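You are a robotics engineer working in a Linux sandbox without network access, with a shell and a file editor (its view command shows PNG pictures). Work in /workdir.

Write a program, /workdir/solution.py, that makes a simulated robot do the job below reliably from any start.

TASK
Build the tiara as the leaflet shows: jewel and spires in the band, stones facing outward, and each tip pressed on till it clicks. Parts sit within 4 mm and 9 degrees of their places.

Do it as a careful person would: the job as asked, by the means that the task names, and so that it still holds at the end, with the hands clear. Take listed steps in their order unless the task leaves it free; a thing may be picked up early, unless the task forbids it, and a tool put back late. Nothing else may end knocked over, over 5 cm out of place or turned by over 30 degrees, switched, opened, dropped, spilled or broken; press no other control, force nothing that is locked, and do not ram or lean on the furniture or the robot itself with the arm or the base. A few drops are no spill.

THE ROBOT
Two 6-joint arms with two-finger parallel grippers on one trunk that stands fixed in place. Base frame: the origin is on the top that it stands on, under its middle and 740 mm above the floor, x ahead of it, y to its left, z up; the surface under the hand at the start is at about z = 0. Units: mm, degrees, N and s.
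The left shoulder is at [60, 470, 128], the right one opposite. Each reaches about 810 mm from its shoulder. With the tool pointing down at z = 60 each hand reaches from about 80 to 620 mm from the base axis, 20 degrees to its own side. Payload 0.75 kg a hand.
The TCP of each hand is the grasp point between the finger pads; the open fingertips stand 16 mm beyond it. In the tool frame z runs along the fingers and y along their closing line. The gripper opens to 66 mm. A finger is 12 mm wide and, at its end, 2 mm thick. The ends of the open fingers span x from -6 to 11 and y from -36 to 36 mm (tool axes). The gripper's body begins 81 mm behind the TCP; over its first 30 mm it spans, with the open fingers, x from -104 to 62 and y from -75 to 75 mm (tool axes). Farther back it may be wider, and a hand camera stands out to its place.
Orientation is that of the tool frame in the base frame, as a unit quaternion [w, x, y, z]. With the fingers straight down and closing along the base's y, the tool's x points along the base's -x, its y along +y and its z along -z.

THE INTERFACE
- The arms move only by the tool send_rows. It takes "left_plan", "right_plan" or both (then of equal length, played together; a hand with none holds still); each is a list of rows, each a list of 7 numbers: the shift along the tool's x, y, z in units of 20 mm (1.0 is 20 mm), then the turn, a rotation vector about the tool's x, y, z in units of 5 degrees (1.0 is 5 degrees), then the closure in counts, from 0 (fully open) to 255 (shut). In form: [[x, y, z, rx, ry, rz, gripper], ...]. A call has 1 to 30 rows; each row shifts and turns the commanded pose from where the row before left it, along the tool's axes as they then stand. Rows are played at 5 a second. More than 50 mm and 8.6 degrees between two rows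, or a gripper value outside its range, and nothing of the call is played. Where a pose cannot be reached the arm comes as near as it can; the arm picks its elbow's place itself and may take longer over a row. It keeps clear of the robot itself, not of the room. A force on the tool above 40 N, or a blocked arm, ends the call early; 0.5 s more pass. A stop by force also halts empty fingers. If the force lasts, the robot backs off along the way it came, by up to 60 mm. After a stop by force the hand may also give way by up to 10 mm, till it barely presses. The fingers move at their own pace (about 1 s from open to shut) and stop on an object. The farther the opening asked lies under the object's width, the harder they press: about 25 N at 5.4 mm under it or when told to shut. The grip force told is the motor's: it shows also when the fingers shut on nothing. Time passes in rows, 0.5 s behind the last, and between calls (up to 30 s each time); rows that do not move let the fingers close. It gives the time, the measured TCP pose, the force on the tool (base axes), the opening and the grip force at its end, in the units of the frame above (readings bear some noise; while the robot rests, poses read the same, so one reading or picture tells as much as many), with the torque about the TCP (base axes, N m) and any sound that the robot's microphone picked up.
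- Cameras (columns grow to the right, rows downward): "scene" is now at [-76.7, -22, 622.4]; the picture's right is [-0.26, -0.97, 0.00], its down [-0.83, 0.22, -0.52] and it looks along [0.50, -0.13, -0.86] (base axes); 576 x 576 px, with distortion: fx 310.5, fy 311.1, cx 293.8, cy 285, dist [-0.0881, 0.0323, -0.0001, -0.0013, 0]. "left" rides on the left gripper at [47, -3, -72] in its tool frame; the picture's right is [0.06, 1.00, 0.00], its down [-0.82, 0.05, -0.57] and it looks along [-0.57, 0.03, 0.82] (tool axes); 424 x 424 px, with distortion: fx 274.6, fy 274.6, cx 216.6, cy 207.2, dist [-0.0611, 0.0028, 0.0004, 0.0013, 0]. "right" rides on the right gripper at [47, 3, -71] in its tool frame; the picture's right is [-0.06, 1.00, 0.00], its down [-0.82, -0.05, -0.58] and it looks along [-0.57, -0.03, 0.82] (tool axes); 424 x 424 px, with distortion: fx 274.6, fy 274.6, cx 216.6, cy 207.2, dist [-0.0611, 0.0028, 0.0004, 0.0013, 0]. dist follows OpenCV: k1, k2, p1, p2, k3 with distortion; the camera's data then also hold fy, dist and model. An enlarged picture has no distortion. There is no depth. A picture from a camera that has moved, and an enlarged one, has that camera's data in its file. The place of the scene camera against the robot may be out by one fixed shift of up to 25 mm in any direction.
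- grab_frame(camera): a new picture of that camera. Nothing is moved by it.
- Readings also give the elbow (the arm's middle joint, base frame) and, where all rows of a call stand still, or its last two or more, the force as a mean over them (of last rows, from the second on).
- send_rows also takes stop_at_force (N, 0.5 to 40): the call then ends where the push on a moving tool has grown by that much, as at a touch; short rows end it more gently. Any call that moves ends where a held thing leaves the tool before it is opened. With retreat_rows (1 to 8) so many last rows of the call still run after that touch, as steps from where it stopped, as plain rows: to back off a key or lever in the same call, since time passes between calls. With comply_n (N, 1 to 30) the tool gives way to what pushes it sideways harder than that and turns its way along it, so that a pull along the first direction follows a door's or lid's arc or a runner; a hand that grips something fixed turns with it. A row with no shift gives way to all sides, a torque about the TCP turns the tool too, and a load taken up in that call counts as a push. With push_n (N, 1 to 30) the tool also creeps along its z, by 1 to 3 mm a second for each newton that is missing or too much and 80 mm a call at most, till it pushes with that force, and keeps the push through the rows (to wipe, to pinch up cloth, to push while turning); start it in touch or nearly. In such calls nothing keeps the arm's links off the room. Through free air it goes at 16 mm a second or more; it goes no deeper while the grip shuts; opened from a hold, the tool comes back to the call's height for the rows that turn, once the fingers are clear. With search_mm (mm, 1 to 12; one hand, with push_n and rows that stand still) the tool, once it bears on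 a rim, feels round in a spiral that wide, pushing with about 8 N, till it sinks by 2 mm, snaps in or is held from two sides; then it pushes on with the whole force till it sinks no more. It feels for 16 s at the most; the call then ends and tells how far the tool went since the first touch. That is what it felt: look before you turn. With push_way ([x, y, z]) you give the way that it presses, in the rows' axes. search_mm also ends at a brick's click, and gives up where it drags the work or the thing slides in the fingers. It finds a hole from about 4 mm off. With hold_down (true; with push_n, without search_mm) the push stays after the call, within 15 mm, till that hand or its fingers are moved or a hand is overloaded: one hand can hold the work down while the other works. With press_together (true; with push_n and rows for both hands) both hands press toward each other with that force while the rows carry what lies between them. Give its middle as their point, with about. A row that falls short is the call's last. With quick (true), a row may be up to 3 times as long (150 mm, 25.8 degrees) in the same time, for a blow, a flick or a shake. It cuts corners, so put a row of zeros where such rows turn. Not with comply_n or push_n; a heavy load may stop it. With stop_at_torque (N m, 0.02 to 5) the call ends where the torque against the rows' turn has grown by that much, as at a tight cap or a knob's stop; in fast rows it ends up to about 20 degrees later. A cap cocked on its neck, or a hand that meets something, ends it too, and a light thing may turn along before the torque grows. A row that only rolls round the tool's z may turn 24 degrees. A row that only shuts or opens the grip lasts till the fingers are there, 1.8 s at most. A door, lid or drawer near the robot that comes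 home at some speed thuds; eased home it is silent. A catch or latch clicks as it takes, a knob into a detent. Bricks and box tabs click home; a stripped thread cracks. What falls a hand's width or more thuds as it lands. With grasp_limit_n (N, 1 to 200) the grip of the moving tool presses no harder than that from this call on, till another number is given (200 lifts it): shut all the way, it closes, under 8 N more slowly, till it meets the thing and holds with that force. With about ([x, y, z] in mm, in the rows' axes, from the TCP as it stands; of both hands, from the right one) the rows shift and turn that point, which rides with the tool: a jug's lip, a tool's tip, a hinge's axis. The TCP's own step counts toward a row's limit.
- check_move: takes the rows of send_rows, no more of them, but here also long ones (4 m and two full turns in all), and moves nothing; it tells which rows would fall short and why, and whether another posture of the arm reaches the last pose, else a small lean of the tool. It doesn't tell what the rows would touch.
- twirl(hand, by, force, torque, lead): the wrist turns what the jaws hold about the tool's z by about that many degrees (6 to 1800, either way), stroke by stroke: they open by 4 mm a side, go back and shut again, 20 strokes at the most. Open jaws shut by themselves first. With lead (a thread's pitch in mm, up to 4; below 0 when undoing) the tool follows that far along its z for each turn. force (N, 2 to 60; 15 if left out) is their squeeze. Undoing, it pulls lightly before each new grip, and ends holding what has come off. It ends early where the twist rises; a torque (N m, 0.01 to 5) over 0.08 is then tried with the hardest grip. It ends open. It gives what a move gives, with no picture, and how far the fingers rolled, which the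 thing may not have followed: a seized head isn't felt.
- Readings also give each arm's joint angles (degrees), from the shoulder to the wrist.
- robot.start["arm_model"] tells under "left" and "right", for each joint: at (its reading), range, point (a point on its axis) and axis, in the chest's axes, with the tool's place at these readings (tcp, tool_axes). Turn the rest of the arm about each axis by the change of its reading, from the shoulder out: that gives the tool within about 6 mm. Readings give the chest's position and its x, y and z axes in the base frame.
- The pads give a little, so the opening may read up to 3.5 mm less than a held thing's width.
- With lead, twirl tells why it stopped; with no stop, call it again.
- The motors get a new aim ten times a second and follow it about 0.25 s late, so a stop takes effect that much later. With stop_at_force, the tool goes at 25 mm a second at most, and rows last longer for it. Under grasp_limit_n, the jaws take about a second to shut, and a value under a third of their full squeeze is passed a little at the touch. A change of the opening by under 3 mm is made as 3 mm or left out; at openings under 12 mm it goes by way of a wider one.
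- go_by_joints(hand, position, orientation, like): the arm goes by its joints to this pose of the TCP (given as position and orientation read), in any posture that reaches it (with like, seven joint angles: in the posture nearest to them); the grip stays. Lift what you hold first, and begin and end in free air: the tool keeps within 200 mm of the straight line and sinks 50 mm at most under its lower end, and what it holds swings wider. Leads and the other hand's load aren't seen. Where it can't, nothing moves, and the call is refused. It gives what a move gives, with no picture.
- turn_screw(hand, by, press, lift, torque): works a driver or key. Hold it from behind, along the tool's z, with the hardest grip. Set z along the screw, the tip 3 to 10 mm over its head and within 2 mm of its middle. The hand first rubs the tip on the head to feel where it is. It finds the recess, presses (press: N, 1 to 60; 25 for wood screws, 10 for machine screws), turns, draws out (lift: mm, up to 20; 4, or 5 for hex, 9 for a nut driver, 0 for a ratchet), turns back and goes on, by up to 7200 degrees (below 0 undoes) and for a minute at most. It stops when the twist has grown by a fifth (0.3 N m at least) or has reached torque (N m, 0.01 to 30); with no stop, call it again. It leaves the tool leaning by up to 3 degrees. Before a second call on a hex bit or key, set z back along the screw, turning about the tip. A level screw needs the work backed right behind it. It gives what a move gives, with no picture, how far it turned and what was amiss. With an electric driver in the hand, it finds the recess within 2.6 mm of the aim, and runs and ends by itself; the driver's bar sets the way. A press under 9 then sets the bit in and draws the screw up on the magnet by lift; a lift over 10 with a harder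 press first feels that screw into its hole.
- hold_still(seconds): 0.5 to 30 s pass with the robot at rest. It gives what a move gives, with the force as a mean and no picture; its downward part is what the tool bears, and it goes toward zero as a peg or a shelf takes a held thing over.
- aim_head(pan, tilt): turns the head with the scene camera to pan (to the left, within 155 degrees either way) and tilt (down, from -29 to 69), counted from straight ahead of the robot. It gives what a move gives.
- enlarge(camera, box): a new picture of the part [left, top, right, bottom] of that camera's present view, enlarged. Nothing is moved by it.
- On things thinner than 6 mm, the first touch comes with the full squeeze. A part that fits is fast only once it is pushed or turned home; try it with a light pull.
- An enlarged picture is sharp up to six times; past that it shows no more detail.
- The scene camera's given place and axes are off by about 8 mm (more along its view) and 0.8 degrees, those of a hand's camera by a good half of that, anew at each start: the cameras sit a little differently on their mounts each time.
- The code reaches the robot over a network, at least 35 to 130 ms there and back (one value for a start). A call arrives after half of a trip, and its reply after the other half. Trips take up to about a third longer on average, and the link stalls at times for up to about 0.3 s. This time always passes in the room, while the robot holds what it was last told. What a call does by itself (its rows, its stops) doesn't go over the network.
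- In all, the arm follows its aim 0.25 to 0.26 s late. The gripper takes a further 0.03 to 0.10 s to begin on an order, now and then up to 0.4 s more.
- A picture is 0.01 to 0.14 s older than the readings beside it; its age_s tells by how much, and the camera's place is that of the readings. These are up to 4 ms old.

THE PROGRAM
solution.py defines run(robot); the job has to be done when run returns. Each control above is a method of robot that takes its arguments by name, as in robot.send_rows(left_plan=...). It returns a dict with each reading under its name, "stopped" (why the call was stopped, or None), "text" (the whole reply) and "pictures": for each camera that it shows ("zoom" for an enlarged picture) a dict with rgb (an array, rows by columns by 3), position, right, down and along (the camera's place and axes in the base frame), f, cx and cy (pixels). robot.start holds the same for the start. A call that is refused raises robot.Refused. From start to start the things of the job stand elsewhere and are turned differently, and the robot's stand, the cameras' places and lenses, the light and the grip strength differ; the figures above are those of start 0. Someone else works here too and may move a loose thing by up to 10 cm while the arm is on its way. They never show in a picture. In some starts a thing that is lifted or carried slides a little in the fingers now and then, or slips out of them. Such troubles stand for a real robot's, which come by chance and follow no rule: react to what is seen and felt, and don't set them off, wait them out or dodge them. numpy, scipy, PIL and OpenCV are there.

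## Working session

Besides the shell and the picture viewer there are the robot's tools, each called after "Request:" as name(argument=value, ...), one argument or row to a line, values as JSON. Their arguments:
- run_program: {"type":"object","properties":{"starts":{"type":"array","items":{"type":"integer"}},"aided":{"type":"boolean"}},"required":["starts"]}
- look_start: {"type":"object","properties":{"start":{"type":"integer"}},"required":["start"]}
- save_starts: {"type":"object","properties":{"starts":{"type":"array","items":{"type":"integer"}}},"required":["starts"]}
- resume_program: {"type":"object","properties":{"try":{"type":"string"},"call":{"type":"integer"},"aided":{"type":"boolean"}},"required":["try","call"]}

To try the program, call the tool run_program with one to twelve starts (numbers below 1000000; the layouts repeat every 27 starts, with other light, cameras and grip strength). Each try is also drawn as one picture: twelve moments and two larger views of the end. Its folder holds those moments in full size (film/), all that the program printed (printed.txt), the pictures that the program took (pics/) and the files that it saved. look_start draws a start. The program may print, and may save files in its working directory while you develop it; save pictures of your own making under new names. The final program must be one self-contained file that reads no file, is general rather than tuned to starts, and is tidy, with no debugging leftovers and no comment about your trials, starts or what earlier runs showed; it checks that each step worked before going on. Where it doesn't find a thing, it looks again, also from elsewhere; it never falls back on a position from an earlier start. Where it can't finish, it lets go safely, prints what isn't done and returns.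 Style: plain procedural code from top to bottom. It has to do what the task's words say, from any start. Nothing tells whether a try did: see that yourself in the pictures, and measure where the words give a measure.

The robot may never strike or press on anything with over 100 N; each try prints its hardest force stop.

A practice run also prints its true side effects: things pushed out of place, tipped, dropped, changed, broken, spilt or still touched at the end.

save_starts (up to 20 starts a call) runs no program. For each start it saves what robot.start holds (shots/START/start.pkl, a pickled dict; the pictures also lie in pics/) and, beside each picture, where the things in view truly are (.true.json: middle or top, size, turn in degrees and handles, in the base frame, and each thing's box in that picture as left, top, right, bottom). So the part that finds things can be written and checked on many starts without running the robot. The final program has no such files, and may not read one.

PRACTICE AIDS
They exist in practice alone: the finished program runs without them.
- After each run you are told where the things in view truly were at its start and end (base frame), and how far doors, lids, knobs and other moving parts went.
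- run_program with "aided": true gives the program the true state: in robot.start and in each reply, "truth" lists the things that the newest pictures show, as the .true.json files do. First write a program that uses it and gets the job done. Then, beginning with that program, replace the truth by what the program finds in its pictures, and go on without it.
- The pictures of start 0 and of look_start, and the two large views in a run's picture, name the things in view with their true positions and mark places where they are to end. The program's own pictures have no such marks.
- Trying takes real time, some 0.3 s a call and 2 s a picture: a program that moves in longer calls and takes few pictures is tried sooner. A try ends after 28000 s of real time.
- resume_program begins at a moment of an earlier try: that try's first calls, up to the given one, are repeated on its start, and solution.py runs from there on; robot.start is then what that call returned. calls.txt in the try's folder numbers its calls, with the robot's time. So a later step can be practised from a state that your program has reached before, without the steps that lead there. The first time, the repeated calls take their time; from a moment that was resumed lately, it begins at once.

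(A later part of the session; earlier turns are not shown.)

```bash
cd /workdir; cat src/90_main.py src/dbg.py; cat src/00_head.py
```

```text
# ---------------------------------------------------------------- the job

PATCHES = [np.array([x, y, 5.0]) for y in (160, -5, -170, -335, -500) for x in (150, 300, 450)]


def steps_left(cell, steps=INSERTIONS + PRESSINGS):
    return [step for step in steps if not built_in(cell, *step)]


def watch(cell, arm, point, distance, leans):
    """Takes the arm to where its camera faces the point. Tells whether there is such a place."""
    cloud, bearing = obstacles(cell, arm), azimuth_of(arm.links[0][:3, 3] - point)
    for lean in leans:
        for turn in (0, 40, -40, 90, -90, 150, -150):
            target = facing(arm, point, bearing + turn, lean, distance, 0.3)
            if feasible(cell, arm, target, cloud, FULL_OPENING, 20) is not None:
                travel(cell, arm, target, FULL_OPENING)
                return True
    return False


def search(cell):
    """Pictures of the whole table from the hands' cameras. It ends with a hand near the band."""
    views = []
    for arm, patches in ((cell.left, PATCHES[:6]), (cell.right, PATCHES[6:])):
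        for point in patches:
            if watch(cell, arm, point, 250, (-25, -10, 10)):
                views.append(look(cell, arm, point, 230))
        park(cell, arm)
    if not cell.band.missing:
        watch(cell, cell.right, cell.band.pose[:3, 3] + 50 * Z, 230, (20, 5, -10))
    return views


def follow_mats(cell):
    """Checks where the mats lie."""
    loosen_mats(cell, (3, 3, 3))
    if not all([calibrate(cell, look(cell, None, mat[:3, 3], 330)) for mat in cell.mats]):
        state, covariance = cell.state, cell.covariance
        loosen_mats(cell, (20, 20, 20))
        if not find_mats(cell):
            use_state(cell, state)
            cell.covariance = covariance
    lay_out_mats(cell)


def find_parts(cell, views):
    """Notes where all the parts are. Tells whether none is lacking."""
    if not find_band(cell, views):
        return False
    find_flat_parts(cell, views)
    find_tips(cell, views)
    return not any(part.missing for part in cell.parts) and not any(lack_of(cell, name) for name in TIPS)


def take_stock(cell):
    """Looks at the whole table with the arms out of the way, and from elsewhere if a part is lacking."""
    DBG.tag = 'stock'  #DBG
    for arm in cell.arms:
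        park(cell, arm)
    follow_mats(cell)
    views = [look(cell, None, point, 230) for point in PATCHES]
    if not find_parts(cell, views):
        note('LACK', [p.name for p in cell.parts if p.missing], [lack_of(cell, name) for name in TIPS])  #DBG
        find_parts(cell, views + search(cell))
        note('LACK', [p.name for p in cell.parts if p.missing], [lack_of(cell, name) for name in TIPS])  #DBG
    if cell.band.missing:
        raise Trouble('the band was not found')


def choose_site(cell):
    """The pose of the band, flat on its mat, at which the tiara is easiest to build."""
    mat = cell.mats[BAND_MAT]
    sites = [pose(carry(mat, (x, y, 0.1)), Z * azimuth)
             for x, y in ((-18, 12), (8, 12), (-18, -12)) for azimuth in range(165, 256, 15)]
    return max(sites, key=lambda site: ease_of_building(cell, site))


def band_lies_well(cell):
    """Whether the band lies flat, at its site or where the rest is about as easy to build."""
    band = cell.band
    flat = band.pose[2, 2] > 0.999 and np.ptp(ground(cell, cloud_of([band]))) == 0
    return flat and (is_near(band.pose, cell.site, 10, 8) or with_guests(cell, band)[1:]
                     and ease_of_building(cell, band.pose) > ease_of_building(cell, cell.site) - 1.5)


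def set_up_band(cell):
    """Clears the band's site of loose parts, and sets the band there so that both arms can work on it."""
    note('SITE', cell.site[:3, 3], azimuth_of(cell.site[:3, 0]), ease_of_building(cell, cell.site))  #DBG
    for part in others_than(cell, cell.band):
        if part.name in TIPS + FLATS and part.host is None and not part.missing \
                and np.linalg.norm(carry(part.pose, part.shape.middle) - cell.site[:3, 3]) < BAND_ROOM:
            lay_out(cell, part)
    DBG.tag = 'band'  #DBG
    plan = come_over(cell, lambda: plan_move(cell, cell.band, [cell.site]))
    if plan is None:
        raise Trouble('the band cannot be moved to its mat')
    take(cell, plan)
    put_down(cell, plan.arm, plan.goal)
    park(cell, plan.arm)
    if not refit(cell, look_from_all(cell, cell.site[:3, 3], 230), cell.band,
                 freedom(cell.site, (2, 2, 0.2), (0.1, 0.1, 2)), 0.3, 0.3):
        raise Trouble('the band is not where it was put')


def let_go(cell, arm):
    """Puts what the hand still holds back into its holder, or else down on the table."""
    part = arm.load
    if part is None:
        return
    if not holding(arm):
        arm.load, part.missing = None, True
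        if part is not cell.band:
            put(cell, part, NOWHERE)
    elif arm.taken.host and arm.taken.host.name == 'holder':
        arm.taken.host = None
        put_in_holder(cell, arm, arm.taken.pose)
    else:
        at, cloud = arm.taken.tool @ arm.hold, obstacles(cell, arm)
        middle = carry(at, part.shape.middle)
        spots = [] if part is cell.band else [middle] + free_spots(cell, part, middle * [1, 1, 0], 400)
        goals = [shifted(at, (spot - middle) * [1, 1, 0] + Z * (ground(cell, spot) - lowest(part, at))) for spot in spots]
        put_down(cell, arm, next((goal for goal in goals if feasible(
            cell, arm, raised(goal, 3) @ inverse(arm.hold), cloud, margin=0.5) is not None), arm.taken.pose))


def build(cell):
    """Puts in the jewel and the spires, or once they are in, presses the tips on, in the leaflet's order.

    Only after several setbacks is a part that can't be got at put off till its neighbours are out of the way.
    """
    if cell.site is None:
        cell.site = choose_site(cell)
    if not band_lies_well(cell) and not (cell.setbacks >= 4 and cell.band.pose[2, 2] > 0.999):
        set_up_band(cell)
    in_order = cell.setbacks < 3
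    for name, socket in steps_left(cell, INSERTIONS) or steps_left(cell):
        try:
            (crown if name in TIPS else build_in)(cell, name, socket)
            cell.setbacks = 0
        except OutOfReach:
            if in_order:
                raise
            cell.setbacks += 1


def run(robot):
    cell = Record(robot=robot, scene_given=picture_pose(robot.start['pictures']['scene']), band=None, site=None,
                  parts=[], duds=[], sounds='', setbacks=0)
    cell.left, cell.right = cell.arms = [make_arm(robot, 'left'), make_arm(robot, 'right')]
    DBG.cell = cell  #DBG
    for _ in range(30):
        try:
            if cell.band is None:
                get_ready(cell)
            for arm in cell.arms:
                let_go(cell, arm)
            take_stock(cell)
            if not steps_left(cell) or cell.setbacks >= 8:
                break
            build(cell)
        except (Trouble, robot.Refused) as trouble:
            note('TROUBLE', trouble)  #DBG
            if cell.band: look_from_all(cell, carry(tool_of(cell.last), PAD), 90)  #DBG
            print('Setback: %s.' % trouble)
            cell.setbacks += 1
            if cell.setbacks > 11:
                break
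    for arm in cell.arms if cell.band else ():
        try:
            let_go(cell, arm)
            park(cell, arm)
        except (Trouble, robot.Refused) as trouble:
            print('The %s hand is not clear: %s.' % (arm.name, trouble))
    left = ['%s at socket %s' % step for step in steps_left(cell)]
    print('Not done: %s.' % ', '.join(left) if left else 'The tiara is built.')
import pickle, time
np.set_printoptions(precision=2, suppress=True, linewidth=200)
DBG = Record(moves=[], views=[], lines=[], tag='', calls=0, t0=time.time(), keep=True)
def note(*a):
    DBG.lines.append('[%d v%d] ' % (DBG.calls, len(DBG.views)) + ' '.join(str(x) for x in a))
def log_move(cell, arm, reply):
    DBG.calls += 1; cell.last = arm
    DBG.moves.append(dict(call=DBG.calls, tag=DBG.tag, arm=arm.name, aim=arm.aim.copy(), q=arm.q.copy(), bias=arm.bias.copy(), tool=tool_of(arm), force=arm.force, opening=arm.opening, time=reply['time'], grip_force=reply[arm.name + '_grip_force'], extra={k: v for k, v in reply.items() if k != 'text' and not k.startswith(('left', 'right', 'chest', 'head ', 'pictures', 'time'))}))
    if reply['stopped']: note('STOP', reply['stopped'])
    for line in reply['text'].split('\n'):
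        if not line.startswith(('left', 'right', 'chest', 'head ', 'time')): note('TEXT', line)
def log_view(cell, view):
    DBG.calls += 1
    view.index = len(DBG.views)
    DBG.views.append(dict(call=DBG.calls, tag=DBG.tag, arm=view.arm and view.arm.name, f=view.f, centre=view.centre, q=view.q, pose=view.pose.copy(), opening=view.arm and view.arm.opening, arms=[(a.q.copy(), a.opening) for a in cell.arms], mount=view.arm and view.arm.mount.copy()))
    DBG.views[-1]['png'] = cv2.imencode('.jpg', view.rgb.astype(np.uint8)[:, :, ::-1], [cv2.IMWRITE_JPEG_QUALITY, 98, cv2.IMWRITE_JPEG_SAMPLING_FACTOR, cv2.IMWRITE_JPEG_SAMPLING_FACTOR_444])[1]
def plain(x):
    if isinstance(x, Record): return {k: plain(v) for k, v in vars(x).items() if k not in ('robot', 'reply', 'shape', 'rgb', 'gradients', 'limbs', 'last', 'last_fit')} | {'__rec': 1}
    if isinstance(x, (list, tuple)): return [plain(v) for v in x]
    return x
def dump(cell):
    open('notes.txt', 'w').write('\n'.join(DBG.lines) + '\nreal %.0f s\n' % (time.time() - DBG.t0))
    start = dict(cell.robot.start)
    pickle.dump(dict(moves=DBG.moves, views=DBG.views, fits=DBG.fits, cell=plain(cell), start=start), open('log.pkl', 'wb'))
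DBG.fits = []
def log_fit(views, thing, indices, fitness, start, slack):
    DBG.last_fit = dict(views=[v.index for v in views], poses=[v.pose.copy() for v in views], name=getattr(thing, 'name', ''), pose=thing.pose.copy(), start=start, points=[carry(thing.pose, thing.shape.points[i]).astype(np.float32) for i in indices], fitness=fitness.astype(np.float16), slack=slack, doubt=np.sqrt(np.diag(thing.doubt)))
    if DBG.last_fit['name'] in TIPS and __import__('sys')._getframe(2).f_code.co_name == 'fit_resting_tip':
        thing.last_fit = DBG.last_fit; return
    DBG.fits.append(DBG.last_fit)
    if DBG.keep: note('fit', len(DBG.fits) - 1, DBG.last_fit['name'], 'views', DBG.last_fit['views'], 'n', [len(i) for i in indices], 'score %.2f' % fitness.mean(), 'moved', gap_between(start, thing.pose), 'slack %.2f' % np.abs(slack).max())
def state(tag, cell, arm, target):
    note(tag, 'err', gap_between(target, tool_of(arm)), 'F', arm.force, 'w', arm.opening, cell.reply[arm.name + '_grip_force'], 'q', arm.q.round())

_run = run
def run(robot):
    try:
        _run(robot)
    finally:
        dump(DBG.cell)
"""Builds the tiara: jewel and spires go into the band, then the tips are pressed on.

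Poses are 4x4 matrices in the base frame; lengths are in mm and angles in degrees.
"""
from types import SimpleNamespace as Record

import cv2
import numpy as np
from scipy.ndimage import gaussian_filter1d
from scipy.optimize import linear_sum_assignment
from scipy.sparse.csgraph import dijkstra
from scipy.spatial import ConvexHull, cKDTree
from scipy.spatial.transform import Rotation

X, Y, Z = np.eye(3)
RAD = np.pi / 180


class Trouble(Exception):
    """A step that can't be completed."""


class OutOfReach(Trouble):
    """A step that can't be begun as things lie."""


# ---------------------------------------------------------------- geometry

def unit(v):
    v = np.asarray(v, float)
    return v / np.maximum(np.linalg.norm(v, axis=-1, keepdims=True), 1e-12)


def heading(azimuth):
    return np.array([np.cos(azimuth * RAD), np.sin(azimuth * RAD), 0.0])


def azimuth_of(v):
    return np.arctan2(v[1], v[0]) / RAD


def wrap(angle):
    return (angle + 180) % 360 - 180


def pose(position=(0, 0, 0), turn=(0, 0, 0)):
    """The pose with this position and this rotation vector."""
    t = np.eye(4)
    t[:3, :3] = cv2.Rodrigues(np.asarray(turn, float) * RAD)[0]
    t[:3, 3] = position
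    return t


def frame(position, x, z):
    """The pose with its z axis along z and its x axis as near to x as may be."""
    z = unit(z)
    y = unit(np.cross(z, x))
    t = np.eye(4)
    t[:3] = np.column_stack([np.cross(y, z), y, z, position])
    return t


def inverse(t):
    return np.linalg.inv(t)


def carry(t, points):
    return np.asarray(points, float) @ t[:3, :3].T + t[:3, 3]


def turn_of(t):
    return Rotation.from_matrix(t[:3, :3]).as_rotvec() / RAD


def shifted(t, shift):
    return pose(shift) @ t


def raised(t, height):
    return shifted(t, Z * height)


def gap_between(a, b):
    """Shift and turn, in base axes, that take pose a to pose b."""
    return np.r_[b[:3, 3] - a[:3, 3], turn_of(b @ inverse(a))]


def is_near(a, b, shift, turn):
    """Whether two poses differ by less than this shift and this turn."""
    return (np.linalg.norm(gap_between(a, b).reshape(2, 3), axis=1) < (shift, turn)).all()


def nudged(t, step):
    """Pose t after a shift and a turn about its own origin, both in base axes."""
    return pose(t[:3, 3] + step[:3], step[3:]) @ shifted(t, -t[:3, 3])


def tool_pose(position, azimuth, lean=0.0):
    """The tool pointing down, its camera toward azimuth and its body leaning to that side."""
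    return pose(position, Z * azimuth) @ pose(turn=Y * lean) @ pose(turn=X * 180)
```

```bash
cd /workdir; cat src/60_move.py src/65_plan.py
```

```text
# ---------------------------------------------------------------- moving

RAISES = [(0, 0), (-7, -9), (-16, 0), (0, -20), (-24, -24)]
ROOM = 14.0
JOINT_LEVERS = np.array([9, 9, 7, 4, 4, 2])


def moving_things(cell, arm, q, opening=None):
    things = limbs(arm, q, opening)
    if arm.load:
        change = things[4].pose @ arm.hold @ inverse(arm.load.pose)
        things += [thing(part.name, change @ part.pose) for part in with_guests(cell, arm.load)]
    return things


def feasible(cell, arm, target, cloud, opening=None, margin=10.0):
    """Joint readings for this pose of the tool, if it is in easy reach and clear by the margin."""
    q = nominal_joints(arm, target)
    if q is None or joint_room(arm, q) < 0:
        return None
    q = joints_for(arm, target, q)
    if q is None or clearance(cell, moving_things(cell, arm, q, opening), cloud, margin) < margin:
        return None
    return q


def way_is_free(cell, arm, start, end, cloud, margin):
    """Whether the straight way in joint space keeps clear by the margin."""
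    shares = np.linspace(0, 1, int(np.abs(end - start) @ JOINT_LEVERS / 22) + 3)[1:-1]
    return all(clearance(cell, moving_things(cell, arm, start + share * (end - start)), cloud, margin) >= margin
               for share in sorted(shares, key=lambda share: share * len(shares) * 0.618 % 1))


def way_up(cell, arm, q, cloud):
    """Joint readings straight up from q till the arm is well clear, and the room that it has there."""
    path, room = [], []
    while q is not None and len(path) < 8 and max(room, default=0) < ROOM:
        path.append(q)
        room.append(clearance(cell, moving_things(cell, arm, q), cloud, ROOM))
        q = joints_for(arm, shifted(tool_of(arm, q), Z * 15), q)
        q = q if q is not None and joint_room(arm, q) > -8 else None
    return path[:np.argmax(room) + 1], max(room)


def route(cell, arm, start, goal, cloud, margin):
    """Joint readings that lead from start to goal, raising the arm on the way as far as need be."""
    if way_is_free(cell, arm, start, goal, cloud, margin):
        return [goal]
    lifted = [joints_for(arm, shifted(tool_of(arm, q), Z * rise), q) for q in (start, goal) for rise in (0, 35, 75, 125)]
    vias = [q + [0, shoulder, elbow, 0, 0, 0] for q in lifted if q is not None for shoulder, elbow in RAISES]
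    nodes = [start, goal] + [q for q in vias if joint_room(arm, q) > -8
                             and clearance(cell, moving_things(cell, arm, q), cloud, ROOM) >= ROOM]
    lengths = np.abs(np.array(nodes)[:, None] - nodes) @ JOINT_LEVERS + 40
    checked = set()
    while True:
        following = dijkstra(lengths, indices=1, return_predecessors=True)[1]
        if following[0] < 0:
            raise Trouble('no free way for the %s arm' % arm.name)
        path = [0]
        while path[-1] != 1:
            i, j = path[-1], following[path[-1]]
            if (i, j) not in checked and not way_is_free(cell, arm, nodes[i], nodes[j], cloud, margin):
                lengths[i, j] = lengths[j, i] = 0
                break
            checked.add((i, j))
            path.append(j)
        else:
            return [nodes[i] for i in path[1:]]


def travel(cell, arm, target, opening=None):
    """Takes the tool straight up till it is clear, over by a free way, and straight down to the target."""
    goal = joints_for(arm, target)
    if goal is None:
        raise Trouble('the %s arm is at the end of its reach' % arm.name)
    align_aim(cell, arm)
    cloud = obstacles(cell, arm)
    up, room_here = way_up(cell, arm, arm.q, cloud)
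    if opening is not None and abs(opening - arm.opening) > 3:
        if len(up) > 1:
            follow(cell, arm, up[1:], 8)
        set_grip(cell, arm, opening)
        up, room_here = way_up(cell, arm, arm.q, cloud)
    down, room_there = way_up(cell, arm, goal, cloud)
    over = route(cell, arm, up[-1], down[-1], cloud, min(room_here, room_there) - 3)
    follow(cell, arm, up[1:] + over + down[-2::-1], [8] * len(up[1:]) + [32] * len(over) + [8] * len(down[1:]))


def glide(cell, arm, target, stride=5.0, free=True, push=0.0):
    """Takes the tool along a straight line to the target."""
    path, here, q = [], tool_of(arm), arm.q
    gap = gap_between(here, target)
    for share in np.linspace(0, 1, int(np.abs(gap).max() / 15) + 2)[1:]:
        q = joints_for(arm, nudged(here, gap * share), q)
        if q is None:
            raise Trouble('the %s arm is at the end of its reach' % arm.name)
        path.append(q)
    follow(cell, arm, path, stride, free=free, push=push)


def home_in(cell, arm, target, point, tolerance, tries=6):
    """Corrects the tool's pose till this point of it is within the tolerance. Gives the error that is left."""
    for attempt in range(tries + 1):
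        miss = carry(target, point) - carry(tool_of(arm), point)
        if np.linalg.norm(miss) < tolerance * (1 + attempt / 8) or attempt == tries:
            note('home_in', attempt, miss)  #DBG
            return miss
        glide(cell, arm, target)


def set_grip(cell, arm, opening):
    play(cell, arm, [arm.aim], opening)


def facing(arm, point, azimuth, lean, distance, above=0.2):
    """The tool's pose from which its camera sees the point at this distance, this far above the picture's middle."""
    tool = tool_pose((0, 0, 0), azimuth, lean)
    return shifted(tool, point - carry(tool @ arm.mount, unit([0, -above, 1]) * distance))


def park(cell, arm):
    """Takes the arm out of the way, to where its camera watches the band."""
    band = cell.mats[BAND_MAT][:3, 3]
    cloud = obstacles(cell, arm)
    for x, z, lean in ((330, 190, 20), (350, 190, 8), (350, 230, 0), (310, 260, 0)):
        position = np.array([x, 340 if arm is cell.left else -440, z])
        target = tool_pose(position, azimuth_of(position - band), lean)
        q = feasible(cell, arm, target, cloud, FULL_OPENING)
        if q is not None:
            if np.abs(q - arm.q).max() > 2:
                travel(cell, arm, target, FULL_OPENING)
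                loosen_mats(cell, (2, 0.2, 0.2))
                calibrate(cell, look(cell, arm, band, 330))
            return
    raise Trouble('no place to park the %s arm' % arm.name)


def look_from_all(cell, point, span):
    """Enlarged pictures of the point from every camera that faces it."""
    views = []
    for arm in (*cell.arms, None):
        p = carry(inverse(camera_pose(cell, arm)), point)
        if np.abs(p[:2]).max() < 0.72 * p[2] or arm is None:
            views.append(look(cell, arm, point, span))
    return views


# ---------------------------------------------------------------- choosing grasps
# A grasp is the tool's pose in the part's frame, with the opening on the way in, a merit of its own
# and how much deeper the fingers may sink if the table lets them.
# Ease tells how well a pose of the tool suits fine work: it runs up to EASY, and below zero it won't do.

EASY = 5.0
BAND_ROOM = 112.0
PAD = np.array([3.55, 0, 12.7])
SPINS = [pose(turn=Z * angle) for angle in range(0, 360, 15)]


def grasp_at(point, azimuth, lean, opening, merit, touch=PAD, sink=0.0):
    return Record(tool=tool_pose(point, azimuth, lean) @ pose(-touch), opening=opening, merit=merit, sink=sink)


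def edge_grasps(part):
    """Grasps by the edges for a flat part that lies: the fingers' lower corners go down beside it."""
    up, blade = np.sign(part.pose[2, 0]), HEIGHTS[part.name] - PIN - 13.8
    stations = [(26, 24.8, 0)] if part.name == 'front jewel' else \
        [(13.8 + 0.39 * blade, 21, 0), (13.8 + 0.7 * blade, 16, -0.8)]
    return [grasp_at((up * (5 * abs(np.cos(slant * RAD)) - 1), 0, z - 3.5 * np.sin(2 * slant * RAD)),
                     90 - 90 * up * side, side * slant, width + room, merit + room / 8 + min(slant, 180 - slant) / 40,
                     FINGER_END, 2.0)
            for z, width, merit in stations + [(6, 9.2, -1.5)] for side in (1, -1) for room in (10, 6)
            for slant in (35, 45, 55, 62, 75, 90, 110, 130)]


def grasps_for(part):
    if part.name == 'band':
        walls = [(22 * k, 72, 5, -abs(abs(k) - 2) / 8) for k in (-4, -3, -2, -1, 1, 2, 3, 4)] + \
            [(azimuth, 73.5, 3.5, -2) for azimuth in (-111, 111)]
        return [grasp_at(radius * heading(azimuth) + z * Z, azimuth + side, lean, opening,
                         merit + opening / 20 - abs(lean) / 30, FINGER_END)
                for azimuth, radius, z, merit in walls for side in (90, -90) for lean in (0, 20, -20, 35, -35)
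                for opening in (26, 17)]
    if part.name in TIPS:
        return [grasp_at(Z * HEAD, azimuth, sign * lean, opening, sign * 0.3 + opening / 6 - abs(lean - 20) / 60)
                for azimuth, sign in ((0, 1), (180, -1)) for opening in (24, 19)
                for lean in (0, 15, 25, 35, 45, 52, 60, 75, 90, 105, 120, 135, 150)]
    if abs(part.pose[2, 2]) < 0.8:
        return edge_grasps(part)
    middle, opening = ((2.5, 0, 27), 22) if part.name == 'front jewel' else (Z * (HEIGHTS[part.name] - 16), 16)
    return [grasp_at(middle, side, lean, opening, -abs(lean - 20) / 25)
            for side in (90, -90) for lean in (-35, -20, 0, 15, 25, 35, 45, 55)]


def tight_grasps():
    """Grasps for a tip that is hemmed in: by the very ends of the fingers, off its middle, or by its two ends."""
    across = [grasp_at((0, aside, HEAD + along), azimuth, sign * lean, 20, 0.6 * depth - abs(along) / 6 - abs(aside) / 4,
                       FINGER_END - Z * depth)
              for azimuth, sign in ((0, 1), (180, -1)) for lean in (0, 30, 60, 75, 90, 105, 120, 150)
              for depth in (0.3, 1.6) for aside in (0, -2, 2) for along in (0, -4.5, 4.5)]
    ends = [Record(tool=pose(Z * (8.3 + aside), X * side) @ pose(Z * depth - FINGER_END),
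                   opening=opening, merit=0.6 * depth - 1.5 + opening / 20, sink=0.0)
            for side in (90, -90) for depth in (1.2, 2.8) for opening in (28, 22) for aside in (0, -1, 1)]
    return across + ends


def alike_poses(part, at):
    """The poses in which the part looks as it does in this one."""
    if part.name not in TIPS:
        return [at]
    level = frame(at[:3, 3], Z + X / 100, at[:3, 2]) if abs(at[2, 2]) < 0.98 else frame(at[:3, 3], X, at[:3, 2])
    return [level @ spin for spin in SPINS]


def reach_ease(arm, target):
    """The ease of the joints at this pose of the tool and a little above it."""
    if target[2, 2] > -0.45 or abs(target[2, 1]) > 0.52:
        return -1.0
    ease = EASY - 6 * max(abs(target[2, 1]) - 0.05, 0) - 5 * max(target[2, 2] + 0.9, 0)
    for rise in (0, 30):
        q = nominal_joints(arm, shifted(target, Z * rise))
        if q is None:
            return -1.0
        ease = min(ease, (joint_room(arm, q) - 2) / 3, (q[2] - 22) / 10, (q[4] - 12) / 7)
    return ease


def best_pose(cell, arm, places, grasp, cloud, least):
    """Of these poses of the part, the one where the grasp is easiest, as (ease, pose), if that is over least."""
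    best = (least, None)
    for ease, k in sorted(((reach_ease(arm, at @ grasp.tool), k) for k, at in enumerate(places)), reverse=True):
        if ease <= best[0] + 0.2 * (best[1] is not None):
            break
        q = joints_for(arm, places[k] @ grasp.tool)
        if q is not None:
            body = limbs(arm, q, grasp.opening)
            ease = min(ease, 2 * clearance(cell, body[:2], cloud, 2) + 1.5)
            if ease > best[0]:
                ease = min(ease, (clearance(cell, body[2:], cloud, 16) - 4) / 2)
            if ease > best[0]:
                best = (ease, places[k])
    return best


def plan_move(cell, part, goals, least=0.3, grasps=None):
    """The best way for an arm to take the part to one of the goals, or None. After setbacks it varies its choice."""
    best = None
    starts = alike_poses(part, part.pose)
    goals = [at for goal in goals for at in alike_poses(part, goal)]
    cloud = cloud_of(others_than(cell, part))
    around = np.vstack([cloud, cloud_of(with_guests(cell, part)[1:])])
    grasps = grasps or grasps_for(part)
    for arm in cell.arms[::-1]:
        whims = np.random.default_rng([cell.setbacks, len(arm.name)]).normal(size=len(grasps))
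        merits = [grasp.merit for grasp in grasps] + whims * 0.6 * np.clip(cell.setbacks - 1, 0, 2)
        for k in np.argsort(-merits):
            need = max(least, best.worth - merits[k] + 0.05) if best else least
            if need >= EASY:
                break
            at_start, start = best_pose(cell, arm, starts, grasps[k], around, need)
            at_goal, goal = (0, None) if start is None else best_pose(cell, arm, goals, grasps[k], cloud, need)
            if goal is not None:
                ease = min(at_start, at_goal)
                best = Record(part=part, arm=arm, grasp=grasps[k], start=start, goal=goal, ease=ease,
                              worth=ease + merits[k])
    return best


def loose(cell, name):
    return [part for part in cell.parts if part.name == name and part.socket is None and not part.missing]


def built_in(cell, name, socket):
    return next((part for part in cell.parts if part.name == name and part.socket == socket and not part.missing), None)


def seat_in(cell, socket):
    return cell.band.pose @ SOCKETS[socket] @ pose(Z * SEAT)


def seat_on(spire):
    return spire.pose @ pose(Z * (HEIGHTS[spire.name] - PIN))


def worth(plan):
    return plan.worth if plan else -9.0


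def plan_insertion(cell, name, socket):
    """Plans for the part that suits this socket best, with an eye to its twin and the opposite socket."""
    parts = loose(cell, name)
    plans = [plan_move(cell, part, [seat_in(cell, socket)]) for part in parts]
    if len(parts) == 2 and all(plans):
        twins = [worth(plan_move(cell, part, [seat_in(cell, -socket)])) for part in parts[::-1]]
        return plans[np.argmax(np.minimum([plan.worth for plan in plans], twins))]
    return max(plans, key=worth, default=None)


def ease_of_building(cell, at):
    """How easily the jewel and the spires that are still loose could be put in, with the band at this pose."""
    copies = {id(part): Record(**vars(part)) for part in cell.parts
              if part.name not in TIPS or part.host is not None}
    for part in copies.values():
        part.host = copies.get(id(part.host), part.host)
    trial = Record(**vars(cell) | {'parts': list(copies.values()), 'band': copies[id(cell.band)]})
    put(trial, trial.band, at)
    eases = [EASY]
    for name, socket in INSERTIONS:
        if not built_in(trial, name, socket):
            plan = plan_insertion(trial, name, socket)
            eases.append(plan.ease if plan else -1)
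            if plan:
                plan.part.pose, plan.part.socket = plan.goal, socket
    return min(eases) + np.mean(eases) / 2


def free_spots(cell, part, middle, span):
    """A few level places near the middle where the part can be put down with room around it."""
    radius = HEIGHTS[part.name] / 2 + 8
    spots = table_spots(cell, middle, span, 10)
    rims = np.array([spots + radius * heading(azimuth) for azimuth in range(0, 360, 45)])
    spots = spots[(np.ptp(ground(cell, rims), axis=0) == 0)
                  & np.all([distance_to(wall, rims).min(0) > 15 for wall in cell.walls], axis=0)
                  & (np.linalg.norm(spots - cell.site[:3, 3], axis=1) > BAND_ROOM + radius)]
    room = cKDTree(cloud_of(others_than(cell, part))[:, :2]).query(spots[:, :2])[0]
    merits = np.minimum(room, radius + 16) - 0.08 * np.linalg.norm(spots - middle, axis=1) - 99 * (room < radius)
    chosen = []
    for spot in spots[np.argsort(-merits)]:
        if len(chosen) < 3 and all(np.linalg.norm(spot - other) > 2 * radius for other in chosen):
            chosen.append(spot)
    return chosen


def plan_standing_up(cell, part):
    """Plans to put a flat part that lies into a free holder."""
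    seats = [holder.pose @ pose(Z * HOLDER_SEAT, Z * turn) for holder in free_holders(cell) for turn in (0, 180)]
    return plan_move(cell, part, seats, 0.3 if part.laid_out else 1.2)


def plan_laying_flat(cell, part):
    """Plans to put a flat part down so that it can be stood up from there."""
    now, handy = part.pose, []
    rests = [lying(cell, part.name, spot, azimuth, now[2, 0] > 0).pose
             for spot in free_spots(cell, part, cell.mats[SPIRE_MAT][:3, 3] * [0.8, 1, 0] - 60 * Y, 620)
             for azimuth in range(0, 360, 40)]
    for part.pose in rests:
        plan = plan_standing_up(cell, part)
        if plan and plan.ease > 1.8:
            handy.append(part.pose)
    part.pose = now
    return plan_move(cell, part, handy, 1.0) or plan_move(cell, part, handy + rests, 0.05)


def plan_laying_out(cell, tip):
    """Plans to put a tip down where it is easy to take, if possible so that it can go on a spire from there."""
    spots = free_spots(cell, tip, cell.right.links[0][:3, 3] * [1, 1, 0] + 300 * heading(27), 340)
    tilt = np.arccos(np.clip(tip.pose[2, 2], -1, 1)) / RAD
    cloud, slanted = cloud_of(others_than(cell, tip)), grasp_at(Z * HEAD, 0, 45, 24, 0)
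    if tilt < 45:
        handy = [at_rest(cell, tip.name, spot, 0, 0).pose for spot in spots]
    else:
        flat = [at_rest(cell, tip.name, spot, 90, azimuth).pose for spot in spots for azimuth in range(0, 360, 30)]
        handy = [at for at in flat if best_pose(cell, cell.right, alike_poses(tip, at), slanted, cloud, 2.5)[0] > 2.5]
    anyhow = [at_rest(cell, tip.name, spot, tilt, azimuth).pose
              for spot in spots[:1] + free_spots(cell, tip, 230 * X, 300)[:1] for azimuth in range(0, 360, 60)]
    return (plan_move(cell, tip, handy, 1.5) or plan_move(cell, tip, handy[:4] + anyhow[:6], 1.5)
            or plan_move(cell, tip, handy[:2] + anyhow, 0.05, grasps_for(tip) + tight_grasps()))
```

```bash
cd /workdir; cat src/10_arm.py src/20_cam.py; cat tools/env.py; cat t22.py
```

```text
# ---------------------------------------------------------------- arms

JOINT_AXES = (Z, Y, Y, Z, Y, Z)
JOINT_READINGS = [0, 1, 3, 4, 5, 6]
COMPLIANCE = np.array([0, 0.105, 0.105, 0.6, 0.37, 0])      # degrees for each N m
FRICTION = np.array([0.27, 0.21, 0.15, 0.11, 0.10, 0.29])   # degrees, without load
LOAD_FRICTION = np.array([0, 0.05, 0.05, 0.12, 0.08, 0])    # degrees for each N m
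FULL_OPENING = 66.5


def picture_pose(picture):
    return frame(picture['position'], picture['right'], picture['along'])


def make_arm(robot, name):
    """An arm's links, from its model. Joint angles of the left arm are mirrored into those of a right one."""
    start = robot.start
    model = start['arm_model'][name]
    sign = 1 if name == 'right' else -1
    mirror = np.array([sign, 1, 1, sign, 1, sign])
    q = np.array(model['at'])[JOINT_READINGS] * mirror
    point = np.array(model['point'])
    upper = pose(turn=-Y * q[1])[:3, :3] @ pose(turn=-Z * q[0])[:3, :3] @ (point[3] - point[1])
    links = [point[1] + np.round(start['chest position']), 0 * Z, upper * [1, 0, 1],
             Z * np.linalg.norm(point[5] - point[3]), 0 * Z, 0 * Z, Z * np.linalg.norm(model['tcp'] - point[5])]
    arm = Record(name=name, mirror=mirror, links=[pose(link) for link in links], q=q, grip=0, opening=FULL_OPENING,
                 bias=np.full(6, 0.06), bias_variance=np.full(6, 0.02), load=None)
    arm.bent_links = list(arm.links)
    take_readings(arm, start)
    arm.aim = arm.q.copy()
    arm.given_mount = inverse(chain(arm.links, arm.q)[-1]) @ picture_pose(start['pictures'][name])
    arm.mount = arm.given_mount
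    return arm


def chain(links, q):
    """The frames of the six joints, each before its own turn, and that of the tool."""
    frames = [links[0]]
    for axis, angle, link in zip(JOINT_AXES, q, links[1:]):
        frames.append(frames[-1] @ pose(turn=axis * angle) @ link)
    return frames


def jacobian(frames, point):
    """How a point that rides on the tool shifts and turns with each degree of each joint."""
    axes = np.array([f[:3, :3] @ axis for f, axis in zip(frames, JOINT_AXES)])
    origins = np.array([f[:3, 3] for f in frames[:6]])
    return np.vstack([np.cross(axes, point - origins).T * RAD, axes.T])


def nominal_joints(arm, target):
    """Joint angles for a pose as the motors read it, with the elbow up, or None if it is out of reach."""
    upper, fore = arm.links[2][:3, 3], arm.links[3][2, 3]
    wrist = target[:3, 3] - target[:3, 2] * arm.links[6][2, 3] - arm.links[0][:3, 3]
    length, span = np.linalg.norm(upper), np.linalg.norm(wrist)
    if not 40 < span < length + fore - 1:
        return None
    rise = np.arctan2(np.hypot(wrist[0], wrist[1]), wrist[2])
    shoulder = rise - np.arccos((length ** 2 + span ** 2 - fore ** 2) / (2 * length * span))
    bend = np.pi - np.arccos((length ** 2 + fore ** 2 - span ** 2) / (2 * length * fore))
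    offset = np.arctan2(upper[0], upper[2])
    q = np.array([np.arctan2(wrist[1], wrist[0]), shoulder - offset, bend + offset]) / RAD
    r = (pose(turn=Z * q[0]) @ pose(turn=Y * (q[1] + q[2])))[:3, :3].T @ target[:3, :3]
    return np.r_[q, np.array([np.arctan2(r[1, 2], r[0, 2]), np.arccos(np.clip(r[2, 2], -1, 1)),
                              np.arctan2(r[2, 1], -r[2, 0])]) / RAD]


def joints_for(arm, target, near=None):
    """Joint readings at which the tool truly has this pose, or None."""
    q = nominal_joints(arm, target) if near is None else near
    if q is None:
        return None
    for _ in range(12):
        frames = chain(arm.bent_links, q)
        miss = gap_between(frames[-1], target)
        if np.abs(miss).max() < 0.02:
            return q
        step = np.linalg.lstsq(jacobian(frames, frames[-1][:3, 3]), miss, rcond=1e-4)[0]
        q = q + step / max(1, np.abs(step).max() / 15)
    return None


def tool_of(arm, q=None):
    return chain(arm.bent_links, arm.q if q is None else q)[-1]


def take_readings(arm, reply):
    """Merges the rounded readings of joints, elbow and tool into finer joint angles."""
    name = arm.name
    arm.readings = list(reply[name + '_joint angles'])
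    q = np.array(arm.readings)[JOINT_READINGS] * arm.mirror
    frames = chain(arm.links, q)
    tool, elbow = frames[-1][:3, 3], frames[2][:3, 3]
    rows = np.vstack([np.eye(6) / 0.035, jacobian(frames, tool)[:3] / 0.08,
                      jacobian(frames, elbow)[:3] * [1, 1, 0, 0, 0, 0] / 0.1])
    misses = np.r_[np.zeros(6), (reply[name + '_position'] - tool) / 0.08, (reply[name + '_elbow'] - elbow) / 0.1]
    arm.q = q + np.linalg.lstsq(rows, misses, rcond=None)[0]
    arm.opening = reply[name + '_width']
    arm.force = np.array(reply[name + '_force'])


def take_reply(cell, reply):
    cell.reply = reply
    cell.sounds += str(reply.get('heard', ''))
    for arm in cell.arms:
        take_readings(arm, reply)


def play(cell, arm, aims, opening=None, **options):
    """Sends the motors through these joint aims, one row each. Tells why the arm stopped early, if it did."""
    if opening is not None:
        arm.grip = int(np.clip(round(255 * (1 - opening / FULL_OPENING)), 0, 255))
    rows, last = [], chain(arm.links, arm.aim)[-1]
    for aim in aims:
        target = chain(arm.links, aim)[-1]
        step = inverse(last) @ target
        rows.append([*map(float, step[:3, 3] / 20), *map(float, turn_of(step) / 5), arm.grip])
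        last = target
    for first in range(0, len(rows), 30):
        reply = cell.robot.send_rows(**{arm.name + '_plan': rows[first:first + 30]}, **options)
        arm.aim = aims[min(first + 30, len(rows)) - 1].copy()
        take_reply(cell, reply)
        log_move(cell, arm, reply)  #DBG
        if reply['stopped']:
            arm.aim = aim_for(arm, arm.q, 0, 0)
            return reply['stopped']
    return None


def align_aim(cell, arm):
    """Gives the motors the pose that they are believed to aim at, since rows only add to their aim."""
    target = chain(arm.links, arm.aim)[-1]
    orientation = np.roll(Rotation.from_matrix(target[:3, :3]).as_quat(), 1)
    try:
        reply = cell.robot.go_by_joints(hand=arm.name, position=target[:3, 3].tolist(),
                                        orientation=orientation.tolist(), like=arm.readings)
    except cell.robot.Refused as refusal:
        note('REFUSED', refusal)  #DBG
        return
    take_reply(cell, reply)
    log_move(cell, arm, reply)  #DBG


def in_steps(arm, start, end, stride):
    """Joint aims from start to end, so close that the tool goes about stride mm at most in a row."""
    frames = chain(arm.links, (start + end) / 2)
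    change = jacobian(frames, frames[-1][:3, 3]) @ (end - start)
    turn = np.abs(end - start)
    count = max(np.linalg.norm(change[:3]) / stride, turn[:3].max() / stride * 8,
                (np.linalg.norm(change[3:]) + turn.max()) / 2 / min(6, stride / 2))
    return list(np.linspace(start, end, int(count) + 2)[1:])


def aim_for(arm, q, way, push):
    """The aim at which the soft joints come to rest at q, going this way and pushing down with this force."""
    frames = chain(arm.links, q)
    elbow, wrist, hand, finger = (-jacobian(frames, point)[2] / RAD / 1000 for point in (
        frames[2][:3, 3], frames[4][:3, 3], *carry(frames[6], [-115 * Z, 12 * Z])))
    torque = 11.3 * elbow * [1, 1, 1, 0, 0, 0] + 4.5 * wrist + 12 * hand - push * finger
    way = np.clip(way + push * finger * 4, -1, 1) if push else way
    return q - arm.bias - COMPLIANCE * torque + (FRICTION + LOAD_FRICTION * np.abs(torque)) * way


def follow(cell, arm, path, strides=30, opening=None, free=True, push=0.0):
    """Moves through these joint readings. In free air it learns from where the joints come to rest."""
    aims, last, here = [], arm.aim, arm.q
    for q, stride in zip(path, np.broadcast_to(strides, len(path))):
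        way = np.clip((q - here) / 0.06, -1, 1)
        aim = aim_for(arm, q, way, push)
        aims += in_steps(arm, last, aim, stride) + [aim] * int(stride > 15)
        last, here = aim, q
    stopped = play(cell, arm, aims + [last], opening)
    if stopped:
        align_aim(cell, arm)
        raise Trouble(stopped)
    if free and not is_near(tool_of(arm), tool_of(arm, here), 14, 3.5):
        note('SHORT', arm.q - here)  #DBG
        arm.aim = aim_for(arm, arm.q, 0, 0)
        align_aim(cell, arm)
        raise Trouble('the %s arm fell short of its goal' % arm.name)
    arm.bias_variance = np.minimum(arm.bias_variance + 0.0005 + len(aims) * 0.0002, 0.02)
    if free:
        gain = (np.abs(way) == 1) * arm.bias_variance / (arm.bias_variance + 0.02)
        arm.bias = np.clip(arm.bias + gain * (arm.q - here), -0.6, 0.7)
        arm.bias_variance = arm.bias_variance * (1 - gain)
# ---------------------------------------------------------------- cameras

def project(view, points):
    p = carry(inverse(view.pose), points)
    return p[..., :2] / np.maximum(p[..., 2:], 1) * view.f + view.centre


def rays(view, pixels):
    flat = (np.asarray(pixels, float) - view.centre) / view.f
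    return unit(np.concatenate([flat, np.ones_like(flat[..., :1])], -1) @ view.pose[:3, :3].T)


def on_level(view, pixels, z):
    """Where the lines of sight through these pixels meet the level plane at height z."""
    ray, eye = rays(view, pixels), view.pose[:3, 3]
    return eye + ray * (z - eye[2]) / np.minimum(ray[..., 2:], -1e-3)


def sample(image, pixels):
    flat = np.asarray(pixels, np.float32).reshape(-1, 2)
    width = min(len(flat), 1024) or 1
    grid = np.vstack([flat, np.zeros((-len(flat) % width + width, 2), np.float32)]).reshape(-1, width, 2)
    values = cv2.remap(image, grid, None, cv2.INTER_LINEAR, borderMode=cv2.BORDER_REPLICATE)
    return values.reshape(-1, *image.shape[2:])[:len(flat)].reshape(np.shape(pixels)[:-1] + image.shape[2:])


def in_picture(view, pixels, margin=4):
    return ((pixels > margin) & (pixels < len(view.rgb) - 1 - margin)).all(-1)


def camera_pose(cell, arm, q=None):
    """Where the arm's camera truly is; with no arm, the scene camera."""
    return cell.scene_pose if arm is None else tool_of(arm, q) @ arm.mount


def look(cell, arm, point=None, span=0.0):
    """A picture without distortion: the whole view, or enlarged to span mm around a point."""
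    name = arm.name if arm else 'scene'
    lens = cell.robot.start['pictures'][name]
    size = len(lens['rgb'])
    box = [0, 0, size, size]
    if point is not None:
        p = carry(inverse(camera_pose(cell, arm)), point)
        flat = p[:2] / max(p[2], 1)
        radius = min(flat @ flat, 1.5)
        middle = flat * (1 + lens['dist'][0] * radius + lens['dist'][1] * radius ** 2) * lens['f']
        half = np.clip(span / 2 * lens['f'] / max(p[2], 1), size / 12, size / 2)
        middle = np.clip(middle + [lens['cx'], lens['cy']], half, size - half)
        box = [int(round(edge)) for edge in (*(middle - half), *(middle + half))]
    picture = cell.robot.enlarge(camera=name, box=box)['pictures']['zoom']
    view = Record(arm=arm, rgb=np.asarray(picture['rgb'], np.float32), f=picture['f'], q=None, gradients=None,
                  centre=np.array([picture['cx'], picture['cy']]), wood=wood_hue(np.asarray(lens['rgb']) + 6.0))
    if arm:
        view.q = joints_for(Record(bent_links=arm.links), picture_pose(picture) @ inverse(arm.given_mount), arm.q)
        view.q = arm.q if view.q is None else view.q
    view.pose = camera_pose(cell, arm, view.q)
    view.limbs = [limb for each in cell.arms for limb in limbs(each) if each is not arm or limb.name == 'finger']
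    log_view(cell, view)  #DBG
    return view


def wood_hue(rgb):
    """The blueness of the table's wood, the least blue of the bright things in a wide picture, and its brightness."""
    blue, light = np.log(rgb[..., 2] / rgb[..., 0]), rgb.mean(2)
    bright = light >= min(80, np.percentile(light, 90))
    wood = np.percentile(blue[bright], 10)
    return wood, np.median(light[bright & (blue <= wood + 0.1)])


def hue_maps(view):
    """How much bluer than the table's wood each pixel is, and how bright against that wood."""
    rgb = cv2.GaussianBlur(view.rgb, (0, 0), 1.0) + 6
    blue, light = wood_hue(rgb)
    return np.log(rgb[..., 2] / rgb[..., 0]) - blue, rgb.mean(2) / light


def colours(view):
    """For each pixel, from 0 to 1: whether it is pink, and whether it is white or silver."""
    red, green, blue = np.log(cv2.GaussianBlur(view.rgb, (0, 0), 1.0) + 6).transpose(2, 0, 1)
    pink = np.clip(np.minimum(red - green - 0.3, red + blue - 2 * green - 0.1) / 0.2, 0, 1)
    bluer = blue - red - view.wood[0]
    lighter = green - np.log(view.wood[1])
    pale = np.clip(np.min([bluer - 0.08, 0.75 - bluer, lighter - bluer + 1.2], axis=0) / 0.12, 0, 1)
    return np.dstack([pink, pale * (1 - pink)])


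# loads the program's sources into one namespace for offline work
import sys, pickle, glob, json, os, time
sys.path.insert(0,'/workdir/tools')
for _f in sorted(glob.glob('/workdir/src/[0-9]*.py'))+['/workdir/src/dbg.py']:
    exec(compile(open(_f).read(), _f, 'exec'))
from mont import mont
def unplain(x):
    if isinstance(x, dict) and x.get('__rec'): return Record(**{k: unplain(v) for k, v in x.items() if k != '__rec'})
    if isinstance(x, list): return [unplain(v) for v in x]
    return x
def load(d):
    L = pickle.load(open(d + '/log.pkl', 'rb'))
    cell = L['cell'] if isinstance(L['cell'], Record) else unplain(L['cell'])
    cell.left, cell.right = cell.arms
    cell.robot = Record(start=L['start']); cell.scene_given = getattr(cell, 'scene_given', picture_pose(L['start']['pictures']['scene'])); cell.setbacks = 0; cell.duds = []
    views = []; W = {}
    for i, v in enumerate(L['views']):
        r = Record(**v); r.index = i; r.limbs = [l for a, (q, w) in zip(cell.arms, v.get('arms', ())) for l in limbs(a, q, w) if a.name != v['arm'] or l.name == 'finger']; r.arm = getattr(cell, v['arm']) if v['arm'] else None
        r.wood = wood_hue(np.asarray(L['start']['pictures'][v['arm'] or 'scene']['rgb']) + 6.0) if i < 1000 and (v['arm'] or 'scene') not in W else W[v['arm'] or 'scene']; W[v['arm'] or 'scene'] = r.wood
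        views.append(r)
    cell.fits = L.get('fits')
    for p in getattr(cell, 'parts', []) + getattr(cell, 'fixtures', []): p.shape = SHAPES[p.name]; p.missing = getattr(p, 'missing', False)
    return cell, views, L['moves']
def pic(v):
    v.rgb = cv2.imdecode(v.png, 1)[:, :, ::-1].astype(np.float32); return v
def plane(v, T, xr, yr, g=0.05, grid=2):
    """picture laid on the xy plane of pose T, with a grid; x to the right, y up"""
    xs = np.arange(xr[0], xr[1], g); ys = np.arange(yr[1], yr[0], -g)
    x, y = np.meshgrid(xs, ys)
    px = project(v, carry(T, np.dstack([x, y, 0 * x]))).astype(np.float32)
    im = cv2.remap(pic(v).rgb, px, None, cv2.INTER_CUBIC).clip(0, 255).astype(np.uint8)[:, :, ::-1].copy()
    o = im.copy()
    for a in np.arange(np.ceil(xr[0] / grid) * grid, xr[1], grid):
        c = int(round((a - xr[0]) / g)); cv2.line(o, (c, 0), (c, 9999), (0, 255, 0), 1); cv2.putText(im, '%g' % a, (c + 2, 12), 0, 0.38, (0, 255, 255), 1); cv2.putText(o, '%g' % a, (c + 2, 12), 0, 0.38, (0, 255, 255), 1)
    for a in np.arange(np.ceil(yr[0] / grid) * grid, yr[1], grid):
        c = int(round((yr[1] - a) / g)); cv2.line(o, (0, c), (9999, c), (0, 255, 0), 1); cv2.putText(im, '%g' % a, (2, c - 2), 0, 0.38, (0, 255, 255), 1); cv2.putText(o, '%g' % a, (2, c - 2), 0, 0.38, (0, 255, 255), 1)
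    return cv2.addWeighted(im, 0.7, o, 0.3, 0)
def side(ims, out='/workdir/v/s.png'):
    h = max(i.shape[0] for i in ims)
    cv2.imwrite(out, np.hstack([np.vstack([i, np.zeros((h - len(i), i.shape[1], 3), np.uint8)]) for i in ims]))
def triangulate(vs, pxs):
    A = np.zeros((3, 3)); b = np.zeros(3)
    for v, p in zip(vs, pxs):
        r = rays(v, np.array(p, float)); M = np.eye(3) - np.outer(r, r); A += M; b += M @ v.pose[:3, 3]
    return np.linalg.solve(A, b)
def pic(v):
    if getattr(v,'rgb',None) is None: v.rgb = cv2.imdecode(v.png, 1)[:, :, ::-1].astype(np.float32); v.gradients = None
    return v
def draw(V, *fits, k=2, crop=False):
    """pictures of the fits' views with the model's points: green where borne out"""
    ims = {}
    for F in fits:
        n = 0
        for i, P, pts in zip(F['views'], F['poses'], F['points']):
            v = pic(V[i]); v = Record(**vars(v)); v.pose = P
            if i not in ims:
                ims[i] = cv2.resize(v.rgb[:, :, ::-1].astype(np.uint8), None, fx=k, fy=k, interpolation=cv2.INTER_CUBIC)
                cv2.putText(ims[i], '%d %s %.2f' % (i, F['name'], F['fitness'].mean()), (3, 14), 0, 0.5, (0, 255, 255), 1)
            for p, f in zip(project(v, pts), F['fitness'][n:]):
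                cv2.circle(ims[i], tuple(int(c) for c in np.round(((p + 0.5) * k - 0.5) * 16)), 14, (0, 255, 0) if f > 0.4 else (0, 0, 255), -1, cv2.LINE_AA, 4)
            n += len(pts)
    return list(ims.values())
def tune(score, params, steps, rounds=3, show=True):
    """coordinate search; params dict, steps dict"""
    best = score(params)
    for r in range(rounds):
        for k, s in steps.items():
            s = s * 0.5 ** r
            for sign in (1, -1):
                ok = False
                for _ in range(6):
                    p = dict(params); p[k] += sign * s; v = score(p)
                    if v <= best: break
                    best, params, ok = v, p, True
                if ok: break
        if show: print('%.3f' % best, {k: round(float(v), 2) for k, v in params.items()})
    score(params)
    return params
class Still:
    """a robot that only gives enlargements of its start pictures"""
    def __init__(s, n): s.start = pickle.load(open('/workdir/shots/%d/start.pkl' % n, 'rb')); s.n = n
    def enlarge(s, camera, box):
        p = s.start['pictures'][camera]; n = len(p['rgb']); k = n / (box[2] - box[0])
        K = np.array([[p['f'], 0, p['cx']], [0, p.get('fy', p['f']), p['cy']], [0, 0, 1]])
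        K2 = np.array([[p['f'] * k, 0, (p['cx'] - box[0] + .5) * k - .5], [0, p['f'] * k, (p['cy'] - box[1] + .5) * k - .5], [0, 0, 1]])
        return {'pictures': {'zoom': dict(p, rgb=cv2.undistort(np.array(p['rgb']), K, np.array(p['dist']), None, K2), f=K2[0, 0], cx=K2[0, 2], cy=K2[1, 2])}}
def truth(n): return json.load(open(glob.glob('/workdir/shots/%d/pics/*scene.true.json' % n)[0]))['things']
def still_cell(n):
    robot = Still(n); cell = Record(robot=robot, scene_given=picture_pose(robot.start['pictures']['scene']), setbacks=0, duds=[])
    cell.left, cell.right = cell.arms = [make_arm(robot, 'left'), make_arm(robot, 'right')]
    start_filter(cell); return cell
exec(open('/workdir/tools/env.py').read())
crops=[]
for d in sys.argv[2:]:
    cell,V,M=load(d)
    if not hasattr(cell,'fixtures'): continue
    vs=[v for v in V if v.tag=='stock' and v.arm is None]
    if len(vs)<18: continue
    vs=[pic(v) for v in vs[3:18]]
    F=[f for f in cell.fits if f['name']=='band' and f['views'][0]<vs[-1].index+6]
    band=thing('band',max(F,key=lambda f:f['fitness'].mean())['pose'])
    cell.walls.append(convex(box((cell.mats[1][0,3]+260,1200),(-520,900),(0,300))))
    known=[band]+cell.fixtures+[thing('tallest spire',h.pose) for h in cell.fixtures if h.name=='holder']
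    found=spot_tips(vs,table_spots(cell,np.array([290,-190,0]),900,1.5),known,0.15)
    print(d[5:],'C',' '.join('%.2f'%l for l,n,s in found if n[0]=='c')[:45],'| P',' '.join('%.2f'%l for l,n,s in found if n[0]=='p')[:45],flush=True)
    row=[]
    for l,n,s in [f for f in found if f[1][0]=='c'][3:7]+[f for f in found if f[1][0]=='p'][1:8]:
        v=min(vs,key=lambda v:np.linalg.norm(project(v,s)-288)); r=7.3*v.f/np.linalg.norm(s-v.pose[:3,3])
        im=cv2.resize(cv2.getRectSubPix(v.rgb,(int(r*5),int(r*5)),tuple(project(v,s)))[...,::-1],(72,72)).astype(np.uint8); cv2.putText(im,'%s%.2f'%(n[0],l),(1,10),0,.38,(0,255,255),1); row.append(im)
    crops.append(np.hstack(row+[0*row[0]]*(11-len(row))))
cv2.imwrite('v/%s.png'%sys.argv[1],np.vstack(crops))
```

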